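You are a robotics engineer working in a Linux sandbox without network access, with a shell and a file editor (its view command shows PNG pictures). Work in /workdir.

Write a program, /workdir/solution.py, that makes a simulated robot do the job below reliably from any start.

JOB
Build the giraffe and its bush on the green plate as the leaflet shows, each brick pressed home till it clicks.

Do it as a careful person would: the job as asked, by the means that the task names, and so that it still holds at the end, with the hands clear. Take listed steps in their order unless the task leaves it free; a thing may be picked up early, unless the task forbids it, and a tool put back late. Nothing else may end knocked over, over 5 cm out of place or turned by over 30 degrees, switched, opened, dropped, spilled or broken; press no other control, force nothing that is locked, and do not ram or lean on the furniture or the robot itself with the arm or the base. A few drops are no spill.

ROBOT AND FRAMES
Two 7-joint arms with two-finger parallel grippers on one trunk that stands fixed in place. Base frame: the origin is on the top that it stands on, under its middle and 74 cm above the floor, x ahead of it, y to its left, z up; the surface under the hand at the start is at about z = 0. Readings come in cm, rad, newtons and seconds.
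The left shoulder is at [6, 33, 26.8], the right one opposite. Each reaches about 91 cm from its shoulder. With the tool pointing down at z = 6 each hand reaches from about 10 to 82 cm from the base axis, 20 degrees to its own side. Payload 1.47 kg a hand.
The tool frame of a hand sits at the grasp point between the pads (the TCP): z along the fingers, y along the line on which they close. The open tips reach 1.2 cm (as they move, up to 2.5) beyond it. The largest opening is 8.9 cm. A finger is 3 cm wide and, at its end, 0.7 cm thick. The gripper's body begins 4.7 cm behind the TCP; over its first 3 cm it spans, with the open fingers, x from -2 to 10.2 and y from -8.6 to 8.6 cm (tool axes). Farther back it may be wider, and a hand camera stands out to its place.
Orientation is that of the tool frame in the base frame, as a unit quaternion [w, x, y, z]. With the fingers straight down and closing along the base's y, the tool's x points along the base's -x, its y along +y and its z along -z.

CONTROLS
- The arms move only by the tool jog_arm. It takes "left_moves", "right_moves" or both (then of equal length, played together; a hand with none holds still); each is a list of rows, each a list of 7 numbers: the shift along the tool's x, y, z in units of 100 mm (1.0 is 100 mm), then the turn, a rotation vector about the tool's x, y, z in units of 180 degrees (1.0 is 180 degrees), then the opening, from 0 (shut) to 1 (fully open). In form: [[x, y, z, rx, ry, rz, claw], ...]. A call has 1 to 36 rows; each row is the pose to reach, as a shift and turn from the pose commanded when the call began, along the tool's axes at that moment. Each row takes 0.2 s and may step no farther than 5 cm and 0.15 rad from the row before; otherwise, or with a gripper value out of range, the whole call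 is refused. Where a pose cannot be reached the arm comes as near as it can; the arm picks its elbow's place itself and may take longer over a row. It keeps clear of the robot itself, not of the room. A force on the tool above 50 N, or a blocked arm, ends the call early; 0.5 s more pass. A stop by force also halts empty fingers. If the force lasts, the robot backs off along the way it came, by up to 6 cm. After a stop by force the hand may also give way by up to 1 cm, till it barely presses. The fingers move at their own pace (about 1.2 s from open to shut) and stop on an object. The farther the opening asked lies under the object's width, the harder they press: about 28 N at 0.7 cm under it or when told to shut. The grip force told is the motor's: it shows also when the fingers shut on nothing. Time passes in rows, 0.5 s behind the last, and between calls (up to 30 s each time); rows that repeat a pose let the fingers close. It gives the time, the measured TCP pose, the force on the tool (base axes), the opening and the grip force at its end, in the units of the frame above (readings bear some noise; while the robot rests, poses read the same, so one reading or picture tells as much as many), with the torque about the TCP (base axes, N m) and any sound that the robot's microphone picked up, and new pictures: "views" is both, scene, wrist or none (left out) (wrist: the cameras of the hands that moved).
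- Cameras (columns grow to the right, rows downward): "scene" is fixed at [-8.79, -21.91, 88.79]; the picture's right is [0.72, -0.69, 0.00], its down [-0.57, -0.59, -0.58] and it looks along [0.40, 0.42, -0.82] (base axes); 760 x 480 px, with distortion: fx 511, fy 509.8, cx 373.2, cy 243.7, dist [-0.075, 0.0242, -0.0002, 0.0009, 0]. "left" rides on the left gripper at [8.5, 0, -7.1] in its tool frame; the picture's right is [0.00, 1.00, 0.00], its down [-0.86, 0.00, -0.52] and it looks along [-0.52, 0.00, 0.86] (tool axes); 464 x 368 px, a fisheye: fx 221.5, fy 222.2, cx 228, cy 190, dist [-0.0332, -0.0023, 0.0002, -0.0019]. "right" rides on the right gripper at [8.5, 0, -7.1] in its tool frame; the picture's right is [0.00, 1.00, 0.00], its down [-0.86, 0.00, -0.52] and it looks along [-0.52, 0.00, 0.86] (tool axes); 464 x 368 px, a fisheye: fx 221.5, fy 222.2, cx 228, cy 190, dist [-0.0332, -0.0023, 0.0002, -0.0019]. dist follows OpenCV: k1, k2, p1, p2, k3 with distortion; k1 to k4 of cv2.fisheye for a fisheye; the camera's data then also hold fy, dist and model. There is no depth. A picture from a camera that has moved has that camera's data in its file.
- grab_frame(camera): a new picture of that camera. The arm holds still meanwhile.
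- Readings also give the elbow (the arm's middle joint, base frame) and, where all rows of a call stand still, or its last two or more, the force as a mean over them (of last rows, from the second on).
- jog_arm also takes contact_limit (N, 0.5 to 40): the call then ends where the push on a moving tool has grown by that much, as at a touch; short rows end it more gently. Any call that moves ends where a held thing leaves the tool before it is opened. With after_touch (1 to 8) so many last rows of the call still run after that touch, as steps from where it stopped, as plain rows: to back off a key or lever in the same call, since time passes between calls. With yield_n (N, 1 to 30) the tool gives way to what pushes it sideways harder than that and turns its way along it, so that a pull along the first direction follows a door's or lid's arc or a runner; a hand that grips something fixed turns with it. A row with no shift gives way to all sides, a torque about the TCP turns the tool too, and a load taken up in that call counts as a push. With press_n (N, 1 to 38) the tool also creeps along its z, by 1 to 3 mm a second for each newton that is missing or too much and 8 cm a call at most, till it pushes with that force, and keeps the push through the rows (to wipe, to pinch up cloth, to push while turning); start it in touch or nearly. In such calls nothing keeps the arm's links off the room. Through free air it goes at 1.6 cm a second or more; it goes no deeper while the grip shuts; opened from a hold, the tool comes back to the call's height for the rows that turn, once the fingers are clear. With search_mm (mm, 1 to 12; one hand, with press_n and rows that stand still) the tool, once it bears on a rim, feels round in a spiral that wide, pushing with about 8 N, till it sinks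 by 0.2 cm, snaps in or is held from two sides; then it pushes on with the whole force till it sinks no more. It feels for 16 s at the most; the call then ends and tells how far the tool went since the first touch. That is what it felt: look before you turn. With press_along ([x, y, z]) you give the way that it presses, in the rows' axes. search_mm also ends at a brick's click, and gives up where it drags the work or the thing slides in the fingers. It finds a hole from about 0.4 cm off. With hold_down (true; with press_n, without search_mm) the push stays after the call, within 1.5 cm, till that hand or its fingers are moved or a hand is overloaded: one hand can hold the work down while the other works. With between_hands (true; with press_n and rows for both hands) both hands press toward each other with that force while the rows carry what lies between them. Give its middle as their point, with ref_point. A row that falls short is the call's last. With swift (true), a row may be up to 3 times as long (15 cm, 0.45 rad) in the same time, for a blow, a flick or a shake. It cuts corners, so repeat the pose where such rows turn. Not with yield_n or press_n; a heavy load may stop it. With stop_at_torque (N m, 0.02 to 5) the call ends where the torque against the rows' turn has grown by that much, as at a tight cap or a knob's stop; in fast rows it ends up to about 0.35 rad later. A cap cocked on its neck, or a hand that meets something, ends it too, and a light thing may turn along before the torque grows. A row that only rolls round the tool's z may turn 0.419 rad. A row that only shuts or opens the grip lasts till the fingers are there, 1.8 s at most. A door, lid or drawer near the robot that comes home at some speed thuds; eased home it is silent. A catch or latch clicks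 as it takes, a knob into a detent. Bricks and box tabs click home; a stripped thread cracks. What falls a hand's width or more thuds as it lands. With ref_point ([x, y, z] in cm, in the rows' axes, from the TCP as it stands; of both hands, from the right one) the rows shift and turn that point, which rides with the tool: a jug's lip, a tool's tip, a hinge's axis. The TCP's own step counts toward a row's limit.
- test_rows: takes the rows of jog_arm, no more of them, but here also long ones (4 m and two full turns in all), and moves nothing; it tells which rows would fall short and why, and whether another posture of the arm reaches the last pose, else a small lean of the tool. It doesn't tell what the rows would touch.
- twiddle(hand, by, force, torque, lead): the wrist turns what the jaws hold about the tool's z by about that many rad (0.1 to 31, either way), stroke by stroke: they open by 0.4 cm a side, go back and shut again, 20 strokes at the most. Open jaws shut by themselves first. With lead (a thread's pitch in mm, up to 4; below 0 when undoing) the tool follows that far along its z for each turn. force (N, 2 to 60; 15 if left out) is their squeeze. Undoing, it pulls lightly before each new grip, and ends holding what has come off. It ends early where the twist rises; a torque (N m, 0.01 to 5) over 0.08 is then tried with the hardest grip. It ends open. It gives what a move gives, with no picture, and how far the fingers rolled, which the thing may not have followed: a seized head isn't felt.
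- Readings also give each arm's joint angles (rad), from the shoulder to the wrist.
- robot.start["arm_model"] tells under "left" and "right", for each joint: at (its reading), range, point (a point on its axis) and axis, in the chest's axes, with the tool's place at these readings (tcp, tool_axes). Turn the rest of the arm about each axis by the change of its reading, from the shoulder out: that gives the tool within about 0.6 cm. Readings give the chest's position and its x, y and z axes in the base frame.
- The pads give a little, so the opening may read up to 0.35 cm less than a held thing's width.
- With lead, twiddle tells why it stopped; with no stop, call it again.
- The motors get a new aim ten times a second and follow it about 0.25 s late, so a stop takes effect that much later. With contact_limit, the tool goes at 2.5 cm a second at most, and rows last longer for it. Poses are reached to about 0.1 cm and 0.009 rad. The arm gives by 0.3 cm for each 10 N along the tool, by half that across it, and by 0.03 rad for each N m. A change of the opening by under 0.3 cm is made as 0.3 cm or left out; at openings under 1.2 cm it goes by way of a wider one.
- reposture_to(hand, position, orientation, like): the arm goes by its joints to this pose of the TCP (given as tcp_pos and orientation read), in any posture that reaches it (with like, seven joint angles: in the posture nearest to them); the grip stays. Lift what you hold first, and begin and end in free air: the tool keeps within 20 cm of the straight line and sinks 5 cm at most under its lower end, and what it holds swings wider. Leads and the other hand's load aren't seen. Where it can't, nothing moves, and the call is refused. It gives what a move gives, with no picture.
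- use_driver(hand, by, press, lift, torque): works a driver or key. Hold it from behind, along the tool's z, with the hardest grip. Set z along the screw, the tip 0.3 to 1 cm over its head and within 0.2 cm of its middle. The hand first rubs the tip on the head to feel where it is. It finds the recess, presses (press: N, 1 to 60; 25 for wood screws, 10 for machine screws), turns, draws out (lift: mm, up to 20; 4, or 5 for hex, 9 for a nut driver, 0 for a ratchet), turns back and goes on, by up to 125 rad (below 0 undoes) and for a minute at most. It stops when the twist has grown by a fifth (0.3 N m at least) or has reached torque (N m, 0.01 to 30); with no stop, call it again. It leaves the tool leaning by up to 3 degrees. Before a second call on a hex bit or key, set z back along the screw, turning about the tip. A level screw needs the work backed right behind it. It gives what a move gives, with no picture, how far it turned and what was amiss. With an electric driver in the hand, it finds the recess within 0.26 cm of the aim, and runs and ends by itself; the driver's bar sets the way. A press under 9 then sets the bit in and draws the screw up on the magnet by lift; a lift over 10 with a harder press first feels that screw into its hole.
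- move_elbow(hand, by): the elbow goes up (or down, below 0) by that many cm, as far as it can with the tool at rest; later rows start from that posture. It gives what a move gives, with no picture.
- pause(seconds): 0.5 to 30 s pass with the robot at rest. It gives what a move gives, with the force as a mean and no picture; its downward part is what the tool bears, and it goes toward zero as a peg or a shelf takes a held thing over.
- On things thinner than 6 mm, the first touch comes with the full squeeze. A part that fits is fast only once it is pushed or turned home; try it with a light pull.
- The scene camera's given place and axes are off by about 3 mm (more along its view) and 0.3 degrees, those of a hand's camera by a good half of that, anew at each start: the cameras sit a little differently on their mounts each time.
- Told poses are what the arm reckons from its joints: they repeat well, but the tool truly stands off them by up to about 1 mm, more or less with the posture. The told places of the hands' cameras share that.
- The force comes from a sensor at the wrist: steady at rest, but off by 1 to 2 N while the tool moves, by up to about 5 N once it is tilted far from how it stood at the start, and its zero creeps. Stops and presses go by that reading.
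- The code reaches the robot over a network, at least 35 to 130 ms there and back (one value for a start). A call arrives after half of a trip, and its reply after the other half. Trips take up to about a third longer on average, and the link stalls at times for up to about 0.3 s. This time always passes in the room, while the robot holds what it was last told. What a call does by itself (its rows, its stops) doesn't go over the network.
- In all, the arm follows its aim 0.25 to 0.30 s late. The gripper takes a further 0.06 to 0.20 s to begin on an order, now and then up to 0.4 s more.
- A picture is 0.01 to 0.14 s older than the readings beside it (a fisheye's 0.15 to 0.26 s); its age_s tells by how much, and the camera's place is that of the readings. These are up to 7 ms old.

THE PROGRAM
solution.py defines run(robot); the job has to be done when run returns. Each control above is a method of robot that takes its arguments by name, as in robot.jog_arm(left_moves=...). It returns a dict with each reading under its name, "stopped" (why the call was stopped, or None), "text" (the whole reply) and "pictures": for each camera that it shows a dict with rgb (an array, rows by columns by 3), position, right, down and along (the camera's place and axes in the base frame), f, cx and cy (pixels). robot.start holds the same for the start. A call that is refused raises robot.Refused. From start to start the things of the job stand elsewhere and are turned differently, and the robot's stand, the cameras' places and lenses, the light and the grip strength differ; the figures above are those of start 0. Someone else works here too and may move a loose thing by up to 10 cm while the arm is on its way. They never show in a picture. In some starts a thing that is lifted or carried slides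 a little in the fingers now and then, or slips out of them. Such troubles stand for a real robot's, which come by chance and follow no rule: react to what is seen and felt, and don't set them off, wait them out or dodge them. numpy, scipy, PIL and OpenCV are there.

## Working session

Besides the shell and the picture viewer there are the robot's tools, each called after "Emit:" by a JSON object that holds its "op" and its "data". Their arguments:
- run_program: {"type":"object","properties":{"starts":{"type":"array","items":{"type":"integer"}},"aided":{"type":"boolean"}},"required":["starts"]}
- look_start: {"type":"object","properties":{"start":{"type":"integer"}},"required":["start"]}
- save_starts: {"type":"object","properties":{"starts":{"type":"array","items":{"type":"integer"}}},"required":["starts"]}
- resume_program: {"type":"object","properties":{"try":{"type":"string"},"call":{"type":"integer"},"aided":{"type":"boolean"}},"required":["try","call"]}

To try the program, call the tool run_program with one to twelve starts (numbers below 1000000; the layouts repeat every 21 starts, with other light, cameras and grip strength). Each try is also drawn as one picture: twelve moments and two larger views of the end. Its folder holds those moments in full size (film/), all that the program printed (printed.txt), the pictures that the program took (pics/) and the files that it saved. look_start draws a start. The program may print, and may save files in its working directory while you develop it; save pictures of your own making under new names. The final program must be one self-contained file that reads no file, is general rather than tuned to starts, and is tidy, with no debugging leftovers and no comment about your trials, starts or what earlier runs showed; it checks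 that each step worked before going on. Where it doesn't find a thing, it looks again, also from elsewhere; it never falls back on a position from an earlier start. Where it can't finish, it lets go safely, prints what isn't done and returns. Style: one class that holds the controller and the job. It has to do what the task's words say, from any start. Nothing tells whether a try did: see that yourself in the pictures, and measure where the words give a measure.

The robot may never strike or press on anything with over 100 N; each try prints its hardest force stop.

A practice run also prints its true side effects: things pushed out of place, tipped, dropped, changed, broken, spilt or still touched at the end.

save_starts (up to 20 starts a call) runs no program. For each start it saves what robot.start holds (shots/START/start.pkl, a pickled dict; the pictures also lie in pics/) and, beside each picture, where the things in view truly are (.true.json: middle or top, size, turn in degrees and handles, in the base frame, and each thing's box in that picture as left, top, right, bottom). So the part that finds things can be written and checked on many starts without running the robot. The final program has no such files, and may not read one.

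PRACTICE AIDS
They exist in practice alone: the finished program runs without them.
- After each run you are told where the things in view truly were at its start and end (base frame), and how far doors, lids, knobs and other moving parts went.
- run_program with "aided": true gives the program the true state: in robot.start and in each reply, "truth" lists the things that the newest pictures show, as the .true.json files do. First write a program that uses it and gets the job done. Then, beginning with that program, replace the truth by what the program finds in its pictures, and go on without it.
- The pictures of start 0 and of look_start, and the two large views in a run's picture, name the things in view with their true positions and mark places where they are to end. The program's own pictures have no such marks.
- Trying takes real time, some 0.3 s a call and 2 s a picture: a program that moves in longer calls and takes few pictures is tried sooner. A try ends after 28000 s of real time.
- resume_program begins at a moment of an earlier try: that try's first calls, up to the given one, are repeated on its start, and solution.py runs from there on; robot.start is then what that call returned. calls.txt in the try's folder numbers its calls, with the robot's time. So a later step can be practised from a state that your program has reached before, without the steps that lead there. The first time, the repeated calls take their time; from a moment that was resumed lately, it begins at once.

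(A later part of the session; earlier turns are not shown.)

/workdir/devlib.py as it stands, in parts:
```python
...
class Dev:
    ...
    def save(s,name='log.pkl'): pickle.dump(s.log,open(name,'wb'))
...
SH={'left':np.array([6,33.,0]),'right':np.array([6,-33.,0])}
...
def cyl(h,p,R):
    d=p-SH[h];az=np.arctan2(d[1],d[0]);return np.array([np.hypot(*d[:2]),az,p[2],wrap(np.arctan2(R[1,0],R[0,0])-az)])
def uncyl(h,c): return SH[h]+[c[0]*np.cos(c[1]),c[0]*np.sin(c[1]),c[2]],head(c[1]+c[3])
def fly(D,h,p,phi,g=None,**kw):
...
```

View /workdir/v/a.png

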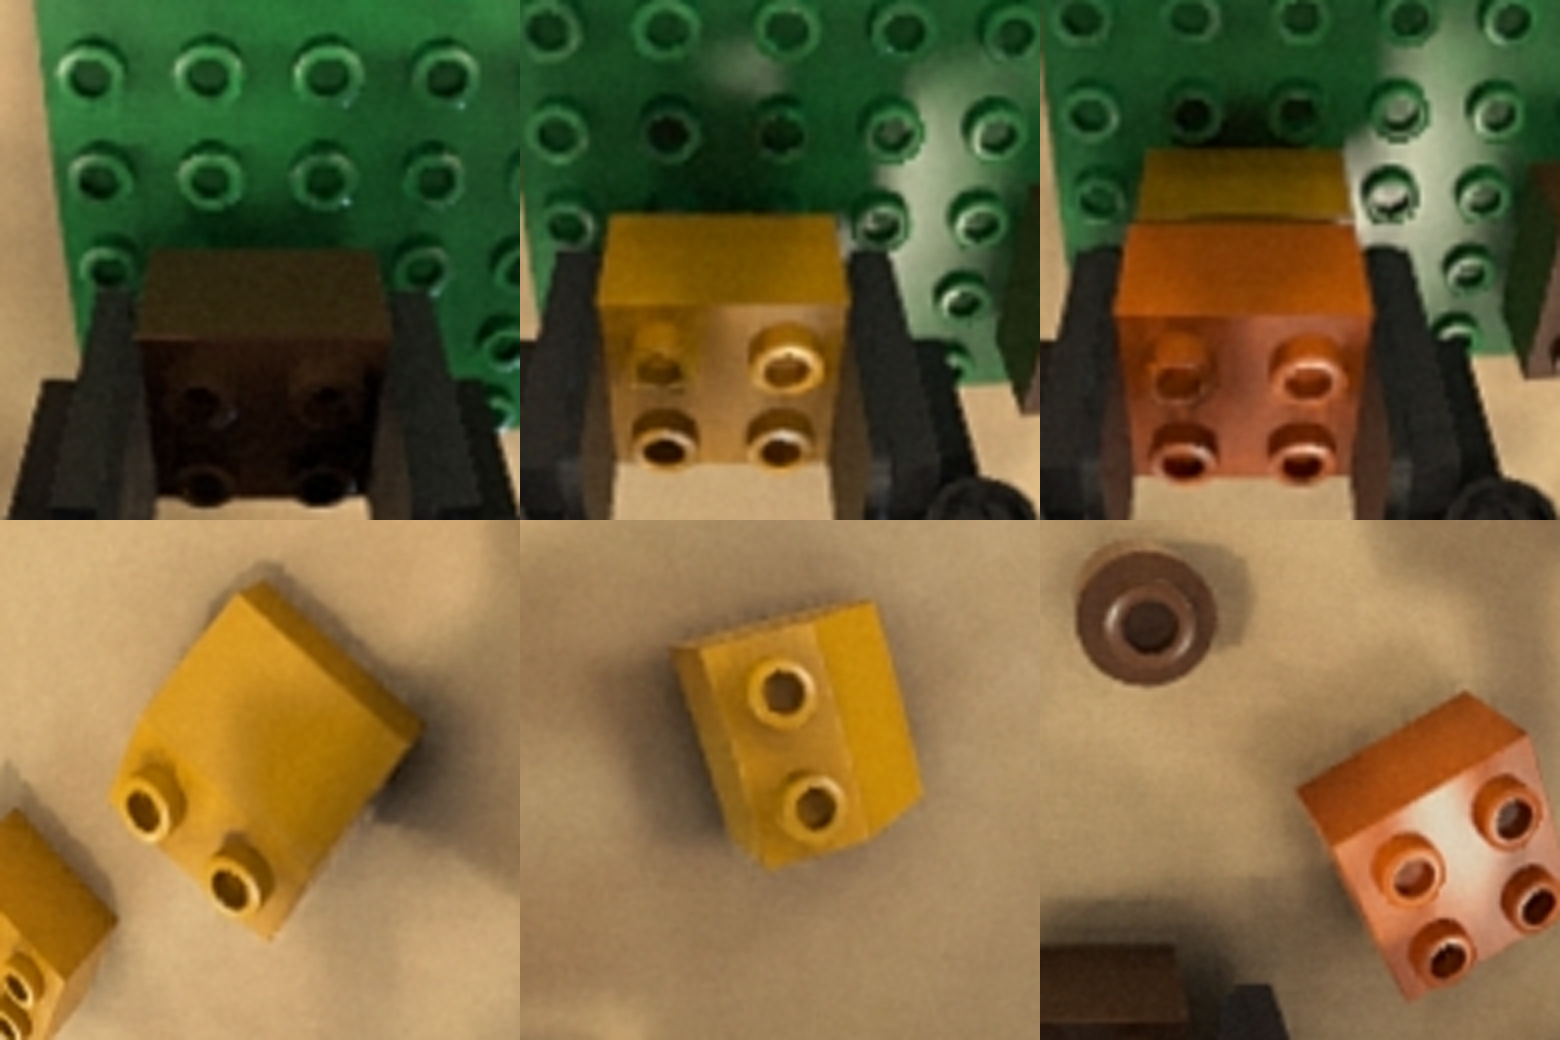

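```bash
cd /workdir; cat > truthlib.py <<'E'
import json
def layout(s):
    T={}
    for c in ['scene','left','right']:
        for t in json.load(open(f'/workdir/shots/{s%21}/pics/000_{c}.true.json'))['things']:
            T[(t['name'],tuple(t['centre']))]=t
    return list(T.values())
E
python3 -c "
from truthlib import *
import numpy as np
for s in range(21):
    out=[]
    for t in layout(s):
        c=np.array(t['centre'][:2]);dl=c-[6,33];dr=c-[6,-33];a,b=sorted((dl,dr),key=np.linalg.norm)
        n=t['name'].replace('two-by-','2x').replace(' brick','').replace('yellow ','y').replace('green base ','')
        psi=(t['yaw']-np.degrees(np.arctan2(a[1],a[0]))+90)%180-90
        if np.linalg.norm(a)<17.5 or ('plate' in n and np.linalg.norm(a)<25) or np.linalg.norm(c)<16: out.append('%s r%.1f/%.0f c%.0f psi%.0f'%(n,np.linalg.norm(a),np.linalg.norm(b),np.linalg.norm(c),psi))
    print(s,' | '.join(out))
"
cat > e4.py <<'E'
def run(robot):
    D=Dev(robot)
    pl=[t for t in robot.start['truth'] if 'plate' in t['name']][0]; pc=np.array([*pl['centre'][:2],0])
    S={'left':1,'right':-1}
    def at(h,c,**k):
        p,R=uncyl(h,c); return fly(D,h,p,c[1]+c[3],**k)
    for h in S:
        c=cyl(h,*D.cmd[h]); c[2]=36; at(h,c); at(h,[36,S[h]*1.15,36,c[3]]); at(h,[36,S[h]*1.15,34,0])
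    for h in S:
        for az in (65,20,-25,-65):
            r=at(h,[36,S[h]*np.radians(az),30,0],views='wrist' if az!=-25 else 'both'); print(h,r[h+'_joint angles'])
        d=pc-SH[h];az=np.arctan2(d[1],d[0])
        for psi,z,back in ((0,14,3),(0,7,3),(-1.5,9,3),(1.5,9,3)):
            ph=az+psi; r=fly(D,h,pc+[-back*np.cos(ph),-back*np.sin(ph),z],ph,g=.36,views='wrist');print(h,r[h+'_joint angles'])
        c=cyl(h,*D.cmd[h]);c[2]=16;at(h,c)
        ts=[t for t in robot.start['truth'] if 'slope' in t['name'] and 22<np.linalg.norm(t['centre']-SH[h])<50 and t['centre'][0]<36][:1]
        for t in ts:
            d=t['centre']-SH[h];ph=np.arctan2(d[1],d[0]); fly(D,h,[*t['centre'][:2],12],ph,views='wrist')
        c=cyl(h,*D.cmd[h]);c[2]=34;at(h,c)
        at(h,[36,S[h]*1.3,34,0])
    D.save()
E
cat devlib.py e4.py > solution.py
```

```text
0 plate r24.0/57 c33 psi5 | brown 2xtwo r10.4/67 c37 psi-39 | y2xtwo sloped r15.9/78 c48 psi-83 | y2xthree r28.6/40 c16 psi51
1 brown 2xtwo r16.4/72 c43 psi70 | y2xtwo sloped r15.3/76 c46 psi59 | orange 2xtwo r9.5/68 c38 psi-85
2 brown 2xtwo r17.0/72 c44 psi-65 | y2xtwo sloped r17.2/67 c39 psi12 | orange 2xtwo r10.9/74 c43 psi-77
3 plate r24.9/58 c34 psi-69 | y2xtwo sloped r15.9/75 c45 psi-82 | y2xthree r33.8/35 c16 psi4
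4 y2xtwo sloped r12.3/66 c37 psi19 | orange 2xtwo r11.5/76 c44 psi-4
5 orange 2xtwo r15.4/76 c46 psi32
6 y2xtwo sloped r12.1/61 c32 psi-9 | orange 2xtwo r10.4/72 c41 psi-73
7 brown 2xtwo r17.2/70 c42 psi75 | y2xtwo r17.4/78 c48 psi56 | y2xtwo sloped r10.6/73 c42 psi-24 | orange 2xtwo r10.2/66 c36 psi15
8 plate r23.1/58 c34 psi-47 | brown 2xtwo r13.8/77 c46 psi-57 | light green round r17.1/68 c40 psi9 | y2xtwo sloped r8.8/74 c42 psi16 | orange 2xtwo r11.4/70 c40 psi89
9 brown 2xtwo r9.3/75 c43 psi-61 | y2xtwo sloped r9.7/68 c38 psi52 | y2xthree r27.5/39 c10 psi27
10 plate r21.1/53 c27 psi61 | brown 2xtwo r26.8/39 c10 psi31 | y2xtwo sloped r31.8/35 c10 psi-68 | orange 2xtwo r33.3/36 c16 psi31 | y2xthree r10.3/71 c40 psi-28
11 brown 2xtwo r9.9/69 c38 psi29 | y2xtwo sloped r15.0/79 c47 psi-71 | orange 2xtwo r15.8/68 c40 psi-22
12 brown 2xtwo r17.4/83 c51 psi78 | light green round r16.6/68 c40 psi-40 | y2xtwo sloped r13.8/74 c44 psi2 | orange 2xtwo r9.4/66 c36 psi56 | y2xthree r28.9/38 c12 psi37
13 brown 2xtwo r11.7/72 c41 psi-73
14 y2xtwo sloped r10.5/67 c37 psi-67 | orange 2xtwo r14.7/76 c46 psi-81
15 plate r24.4/58 c34 psi-27 | brown 2xtwo r12.5/74 c43 psi-32 | orange 2xtwo r13.9/80 c47 psi-27 | y2xthree r28.9/38 c11 psi79
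16 brown 2xtwo r15.6/80 c49 psi31 | y2xtwo r16.1/76 c46 psi80 | y2xtwo sloped r13.1/63 c34 psi-21 | orange 2xtwo r15.5/70 c41 psi38
17 plate r20.1/55 c29 psi56 | brown 2xtwo r9.3/74 c42 psi87 | light green round r17.0/67 c39 psi64 | y2xtwo sloped r9.9/67 c37 psi-46 | y2xthree r28.5/38 c11 psi-88
18 brown 2xtwo r16.3/77 c47 psi-51 | light green round r14.9/66 c38 psi6 | y2xtwo sloped r9.7/68 c38 psi-80
19 plate r20.7/57 c31 psi-26 | brown 2xtwo r30.9/36 c12 psi-47 | y2xsix r15.4/77 c47 psi-48 | y2xthree r11.7/77 c45 psi11
20 brown 2xtwo r11.2/67 c37 psi55 | light green round r17.3/68 c40 psi-1 | y2xtwo sloped r9.4/73 c42 psi50 | orange 2xtwo r16.4/82 c50 psi-35 | y2xthree r31.8/35 c11 psi-85
```

Emit:
{"op": "run_program", "data": {"starts": [5,8,19,20], "aided": true}}

```text
start 5: the program ran to its end; ended at 90 s after 30 calls; force stops 0; side effects: none; picture: runs/008_start5/film.png
truly, at the start (base frame, cm): green base plate middle [25.5, 16.5, 0.5], turned -23.0 degrees; brown two-by-two brick middle [16.6, 48.5, 1.2], turned -51.0 degrees; brown two-by-two brick middle [21.3, 57.4, 1.2], turned -71.0 degrees; light green round brick middle [23.6, 31.8, 1.2], turned 176.0 degrees; yellow two-by-two brick middle [35.1, 31.8, 1.2], turned -160.0 degrees; yellow two-by-two brick middle [41.3, 48.8, 1.2], turned 137.0 degrees; yellow two-by-six brick middle [26.2, -15.0, 1.2], turned -48.0 degrees; yellow two-by-two sloped brick middle [38.7, 42.6, 1.2], turned 55.0 degrees; orange two-by-two brick middle [31.6, 49.6, 1.2], turned -173.0 degrees; yellow two-by-two brick middle [22.1, 51.1, 1.2], turned -97.0 degrees; yellow two-by-two sloped brick middle [24.0, 37.3, 1.2], turned 6.0 degrees; orange two-by-two brick middle [29.5, 41.9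, 1.2], turned -87.0 degrees; yellow two-by-two brick middle [28.9, 56.0, 1.2], turned 164.0 degrees; orange two-by-two brick middle [18.4, 42.1, 1.2], turned 68.0 degrees; yellow two-by-three brick middle [22.6, -2.9, 1.2], turned -63.0 degrees; yellow two-by-three sloped brick middle [28.7, 3.3, 1.2], turned 89.0 degrees
truly, at the end (base frame, cm): green base plate middle [25.5, 16.5, 0.5], turned -23.0 degrees; brown two-by-two brick middle [16.6, 48.5, 1.2], turned -51.0 degrees; brown two-by-two brick middle [21.3, 57.4, 1.2], turned -71.0 degrees; light green round brick middle [23.6, 31.8, 1.2], turned 176.0 degrees; yellow two-by-two brick middle [35.1, 31.8, 1.2], turned -160.0 degrees; yellow two-by-two brick middle [41.3, 48.8, 1.2], turned 137.0 degrees; yellow two-by-six brick middle [26.2, -15.0, 1.2], turned -48.0 degrees; yellow two-by-two sloped brick middle [38.7, 42.6, 1.2], turned 55.0 degrees; orange two-by-two brick middle [31.6, 49.6, 1.2], turned -173.0 degrees; yellow two-by-two brick middle [22.1, 51.1, 1.2], turned -97.0 degrees; yellow two-by-two sloped brick middle [24.0, 37.3, 1.2], turned 6.0 degrees; orange two-by-two brick middle [29.5, 41.9, 1.2], turned -87.0 degrees; yellow two-by-two brick middle [28.9, 56.0, 1.2], turned 164.0 degrees; orange two-by-two brick middle [18.4, 42.1, 1.2], turned 68.0 degrees; yellow two-by-three brick middle [22.6, -2.9, 1.2], turned -63.0 degrees; yellow two-by-three sloped brick middle [28.7, 3.3, 1.2], turned 89.0 degrees
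left [-1.065, -0.403, -0.058, 2.229, -0.024, 1.319, 0.023]
left [-0.689, -0.422, 0.284, 2.229, 0.115, 1.323, -0.103]
left [-0.288, -0.504, 0.583, 2.224, 0.274, 1.358, -0.258]
left [0.093, -0.637, 0.794, 2.206, 0.443, 1.431, -0.421]
left [0.101, -0.981, 0.63, 2.936, 0.567, 1.152, -0.469]
left [0.187, -0.703, 0.703, 3.047, 0.641, 0.777, -0.431]
left [0.312, -0.546, 0.33, 2.958, 0.258, 0.721, -1.801]
left [-0.058, -0.838, 1.016, 2.899, 0.857, 0.984, 0.991]
right [-0.749, -0.431, -0.318, 2.227, -0.133, 1.326, 0.124]
right [-0.363, -0.405, 0.012, 2.229, 0.003, 1.318, -0.002]
right [0.002, -0.436, 0.36, 2.225, 0.148, 1.33, -0.143]
right [0.342, -0.525, 0.63, 2.22, 0.309, 1.368, -0.293]
right [0.375, 0.319, 0.876, 2.035, -0.307, 0.925, 0.218]
right [0.461, 0.457, 0.768, 2.087, -0.456, 0.77, 0.321]
right [0.803, 0.424, 0.487, 1.96, -0.267, 0.826, 1.742]
right [0.237, 0.648, 1.023, 1.936, -0.684, 0.953, -1.098]

start 8: the program ran to its end; ended at 89 s after 30 calls; force stops 0; side effects: none; picture: runs/008_start8/film.png
truly, at the start (base frame, cm): green base plate middle [25.9, 21.3, 0.5], turned 103.0 degrees; brown two-by-two brick middle [15.2, 43.3, 1.2], turned -9.0 degrees; brown two-by-two brick middle [22.5, 45.0, 1.2], turned -97.0 degrees; light green round brick middle [23.1, 32.6, 1.2], turned -172.0 degrees; yellow two-by-two brick middle [34.8, 38.4, 1.2], turned 119.0 degrees; yellow two-by-two brick middle [29.2, 55.2, 1.2], turned -94.0 degrees; yellow two-by-six brick middle [18.9, -11.8, 1.2], turned 173.0 degrees; yellow two-by-two sloped brick middle [38.9, 46.8, 1.2], turned -38.0 degrees; orange two-by-two brick middle [30.4, 47.4, 1.2], turned -155.0 degrees; yellow two-by-two brick middle [18.0, 53.0, 1.2], turned -57.0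 degrees; yellow two-by-two sloped brick middle [10.0, 40.8, 1.2], turned 79.0 degrees; orange two-by-two brick middle [24.0, 39.7, 1.2], turned -89.0 degrees; yellow two-by-two brick middle [24.2, 56.1, 1.2], turned -2.0 degrees; orange two-by-two brick middle [17.1, 35.7, 1.2], turned -77.0 degrees; yellow two-by-three brick middle [18.7, -3.4, 1.2], turned 134.0 degrees; yellow two-by-three sloped brick middle [30.0, 4.8, 1.2], turned 127.0 degrees
truly, at the end (base frame, cm): green base plate middle [20.7, 18.2, 0.5], turned 103.0 degrees; brown two-by-two brick middle [15.2, 43.3, 1.2], turned -9.0 degrees; brown two-by-two brick middle [22.5, 45.0, 1.2], turned -97.0 degrees; light green round brick middle [23.1, 32.6, 1.2], turned -172.0 degrees; yellow two-by-two brick middle [34.8, 38.4, 1.2], turned 119.0 degrees; yellow two-by-two brick middle [29.2, 55.2, 1.2], turned -94.0 degrees; yellow two-by-six brick middle [18.9, -11.8, 1.2], turned 173.0 degrees; yellow two-by-two sloped brick middle [38.9, 46.8, 1.2], turned -38.0 degrees; orange two-by-two brick middle [30.4, 47.4, 1.2], turned -155.0 degrees; yellow two-by-two brick middle [18.0, 53.0, 1.2], turned -57.0 degrees; yellow two-by-two sloped brick middle [10.0, 40.8, 1.2], turned 79.0 degrees; orange two-by-two brick middle [24.0, 39.7, 1.2], turned -89.0 degrees; yellow two-by-two brick middle [24.2, 56.1, 1.2], turned -2.0 degrees; orange two-by-two brick middle [17.1, 35.7, 1.2], turned -77.0 degrees; yellow two-by-three brick middle [18.7, -3.4, 1.2], turned 134.0 degrees; yellow two-by-three sloped brick middle [30.0, 4.8, 1.2], turned 127.0 degrees
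left [-1.056, -0.405, -0.063, 2.229, -0.028, 1.318, 0.03]
left [-0.682, -0.426, 0.276, 2.229, 0.113, 1.326, -0.106]
left [-0.302, -0.511, 0.593, 2.222, 0.281, 1.361, -0.265]
left [0.098, -0.641, 0.791, 2.204, 0.443, 1.435, -0.421]
left [0.04, -1.103, 0.532, 3.007, 0.506, 1.216, -0.419]
left [0.264, -0.801, 0.435, 3.147, 0.438, 0.792, -0.272]
left [0.387, -0.653, 0.019, 3.037, 0.021, 0.763, -1.642]
left [0.019, -0.836, 0.798, 2.997, 0.724, 0.942, 1.11]
right [-0.78, -0.429, -0.291, 2.232, -0.126, 1.323, 0.117]
right [-0.424, -0.408, 0.065, 2.234, 0.023, 1.312, -0.019]
right [-0.023, -0.442, 0.379, 2.227, 0.162, 1.33, -0.147]
right [0.323, -0.532, 0.646, 2.218, 0.314, 1.372, -0.3]
right [0.496, 0.496, 0.836, 1.826, -0.429, 1.014, 0.284]
right [0.538, 0.616, 0.771, 1.876, -0.552, 0.878, 0.361]
right [0.864, 0.565, 0.475, 1.749, -0.312, 0.906, 1.752]
right [0.375, 0.792, 0.997, 1.717, -0.754, 1.063, -1.089]

start 19: the program ran to its end; ended at 88 s after 30 calls; force stops 0; side effects: none; picture: runs/008_start19/film.png
truly, at the start (base frame, cm): green base plate middle [22.9, -21.0, 0.5], turned -171.0 degrees; brown two-by-two brick middle [12.1, -2.7, 1.2], turned 32.0 degrees; brown two-by-two brick middle [23.8, 6.2, 1.2], turned -90.0 degrees; light green round brick middle [24.5, -6.5, 1.2], turned 180.0 degrees; yellow two-by-two brick middle [34.7, -2.6, 1.2], turned 90.0 degrees; yellow two-by-two brick middle [37.9, 8.4, 1.2], turned -27.0 degrees; yellow two-by-six brick middle [17.7, -43.0, 1.2], turned -89.0 degrees; yellow two-by-two sloped brick middle [37.7, 3.1, 1.2], turned 177.0 degrees; orange two-by-two brick middle [30.9, 4.6, 1.2], turned 42.0 degrees; yellow two-by-two brick middle [18.9, 12.1, 1.2], turned -90.0 degrees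; yellow two-by-two sloped brick middle [18.9, -2.9, 1.2], turned 119.0 degrees; orange two-by-two brick middle [25.7, -1.4, 1.2], turned -136.0 degrees; yellow two-by-two brick middle [16.3, 17.2, 1.2], turned 13.0 degrees; orange two-by-two brick middle [16.8, 4.2, 1.2], turned 5.0 degrees; yellow two-by-three brick middle [9.3, -44.2, 1.2], turned 117.0 degrees; yellow two-by-three sloped brick middle [25.6, -44.4, 1.2], turned -100.0 degrees
truly, at the end (base frame, cm): green base plate middle [22.9, -21.0, 0.5], turned -171.0 degrees; brown two-by-two brick middle [12.1, -2.7, 1.2], turned 32.0 degrees; brown two-by-two brick middle [23.8, 6.2, 1.2], turned -90.0 degrees; light green round brick middle [24.5, -6.5, 1.2], turned 180.0 degrees; yellow two-by-two brick middle [34.7, -2.6, 1.2], turned 90.0 degrees; yellow two-by-two brick middle [37.9, 8.4, 1.2], turned -27.0 degrees; yellow two-by-six brick middle [17.7, -43.0, 1.2], turned -89.0 degrees; yellow two-by-two sloped brick middle [37.7, 3.1, 1.2], turned 177.0 degrees; orange two-by-two brick middle [30.9, 4.6, 1.2], turned 42.0 degrees; yellow two-by-two brick middle [18.9, 12.1, 1.2], turned -90.0 degrees; yellow two-by-two sloped brick middle [18.9, -2.9, 1.2], turned 119.0 degrees; orange two-by-two brick middle [25.7, -1.4, 1.2], turned -136.0 degrees; yellow two-by-two brick middle [16.3, 17.2, 1.2], turned 13.0 degrees; orange two-by-two brick middle [16.8, 4.2, 1.2], turned 5.0 degrees; yellow two-by-three brick middle [9.3, -44.2, 1.2], turned 117.0 degrees; yellow two-by-three sloped brick middle [25.6, -44.4, 1.2], turned -100.0 degrees
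left [-0.672, -0.44, -0.379, 2.227, -0.164, 1.33, 0.161]
left [-0.29, -0.405, -0.051, 2.231, -0.021, 1.316, 0.021]
left [0.098, -0.424, 0.281, 2.229, 0.117, 1.321, -0.11]
left [0.454, -0.492, 0.55, 2.225, 0.253, 1.351, -0.243]
left [0.599, 0.408, 0.747, 1.897, -0.339, 0.965, 0.236]
left [0.656, 0.529, 0.667, 1.946, -0.449, 0.815, 0.307]
left [0.436, 0.71, 0.935, 1.782, -0.67, 1.004, -1.126]
left [0.965, 0.508, 0.401, 1.815, -0.25, 0.867, 1.716]
right [-0.117, -0.621, -0.778, 2.204, -0.428, 1.426, 0.412]
right [0.321, -0.483, -0.539, 2.222, -0.248, 1.351, 0.237]
right [0.693, -0.414, -0.213, 2.227, -0.084, 1.323, 0.084]
right [1.031, -0.405, 0.087, 2.229, 0.035, 1.318, -0.028]
right [0.698, -1.157, -0.093, 3.084, -0.089, 1.211, 0.077]
right [1.232, -1.262, -0.993, 3.161, -0.998, 1.25, 0.635]
right [1.283, -0.935, -0.696, 3.072, -0.665, 0.991, 2.112]
right [1.429, -1.45, -1.143, 3.002, -1.127, 1.504, -0.815]

start 20: the program ran to its end; ended at 89 s after 30 calls; force stops 0; side effects: none; picture: runs/008_start20/film.png
truly, at the start (base frame, cm): green base plate middle [29.4, 20.5, 0.5], turned 116.0 degrees; brown two-by-two brick middle [17.2, 33.3, 1.2], turned -123.0 degrees; brown two-by-two brick middle [23.2, 39.4, 1.2], turned 33.0 degrees; light green round brick middle [23.3, 32.4, 1.2], turned 177.0 degrees; yellow two-by-two brick middle [34.3, 33.4, 1.2], turned -38.0 degrees; yellow two-by-two brick middle [38.6, 50.2, 1.2], turned -177.0 degrees; yellow two-by-six brick middle [18.5, -3.0, 1.2], turned 111.0 degrees; yellow two-by-two sloped brick middle [36.2, 41.7, 1.2], turned 7.0 degrees; orange two-by-two brick middle [30.8, 49.3, 1.2], turned 174.0 degrees; yellow two-by-two brick middle [15.8, 47.9, 1.2], turned -91.0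 degrees; yellow two-by-two sloped brick middle [12.1, 40.1, 1.2], turned -81.0 degrees; orange two-by-two brick middle [23.6, 45.3, 1.2], turned -45.0 degrees; yellow two-by-two brick middle [22.9, 54.5, 1.2], turned -149.0 degrees; orange two-by-two brick middle [8.8, 49.2, 1.2], turned 45.0 degrees; yellow two-by-three brick middle [10.4, -1.5, 1.2], turned -3.0 degrees; yellow two-by-three sloped brick middle [25.5, -9.7, 1.2], turned 103.0 degrees
truly, at the end (base frame, cm): green base plate middle [29.4, 20.5, 0.5], turned 116.0 degrees; brown two-by-two brick middle [17.2, 33.3, 1.2], turned -123.0 degrees; brown two-by-two brick middle [23.2, 39.4, 1.2], turned 33.0 degrees; light green round brick middle [23.3, 32.4, 1.2], turned 177.0 degrees; yellow two-by-two brick middle [34.3, 33.4, 1.2], turned -38.0 degrees; yellow two-by-two brick middle [38.6, 50.2, 1.2], turned -177.0 degrees; yellow two-by-six brick middle [18.5, -3.0, 1.2], turned 111.0 degrees; yellow two-by-two sloped brick middle [36.2, 41.7, 1.2], turned 7.0 degrees; orange two-by-two brick middle [30.8, 49.3, 1.2], turned 174.0 degrees; orange two-by-two brick middle [23.6, 45.3, 1.2], turned -45.0 degrees; yellow two-by-three brick middle [10.4, -1.5, 1.2], turned -3.0 degrees; yellow two-by-three sloped brick middle [25.5, -9.7, 1.2], turned 103.0 degrees; brown round brick middle [31.2, 39.2, 1.2], turned 148.0 degrees; brown round brick middle [28.4, 57.3, 1.2], turned 152.0 degrees
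left [-1.049, -0.401, -0.073, 2.225, -0.028, 1.319, 0.03]
left [-0.679, -0.419, 0.271, 2.225, 0.112, 1.328, -0.108]
left [-0.272, -0.497, 0.571, 2.222, 0.267, 1.356, -0.255]
left [0.099, -0.635, 0.787, 2.208, 0.442, 1.429, -0.424]
left [-0.061, -0.897, 0.581, 2.916, 0.506, 1.091, -0.414]
left [-0.047, -0.648, 0.707, 3.018, 0.618, 0.747, -0.422]
left [0.093, -0.499, 0.332, 2.927, 0.246, 0.709, -1.791]
left [-0.293, -0.803, 1.023, 2.876, 0.85, 0.956, 0.99]
right [-0.689, -0.438, -0.368, 2.225, -0.157, 1.333, 0.15]
right [-0.304, -0.41, -0.037, 2.234, -0.014, 1.311, 0.016]
right [0.084, -0.428, 0.293, 2.229, 0.119, 1.323, -0.112]
right [0.419, -0.503, 0.576, 2.225, 0.271, 1.354, -0.258]
right [0.532, 0.471, 0.724, 1.81, -0.37, 1.0, 0.246]
right [0.583, 0.583, 0.649, 1.859, -0.464, 0.857, 0.305]
right [0.901, 0.562, 0.363, 1.723, -0.243, 0.902, 1.705]
right [0.384, 0.752, 0.902, 1.7, -0.677, 1.03, -1.136]
```

```bash
cd /workdir; python3 -c "
from geo import *
rows=[]
for s,ks in ((5,(0,2,8,13)),(8,(0,2,5,13)),(19,(2,3,9,11)),(20,(1,3,4,11))):
    L=pickle.load(open(f'runs/008_start{s}/log.pkl','rb'))
    ims=[]
    for i,r in enumerate(L[1:],1):
        for h in ('left','right'):
            if h in r['pictures'] and np.linalg.norm(np.subtract(r[h+'_tcp_pos'],L[i-1][h+'_tcp_pos']))>1: ims.append(r['pictures'][h]['rgb'][...,::-1])
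    rows.append(np.hstack([ims[k] for k in ks]))
cv2.imwrite('v/a.png',np.vstack(rows))
"
```

```text
(no output)
```

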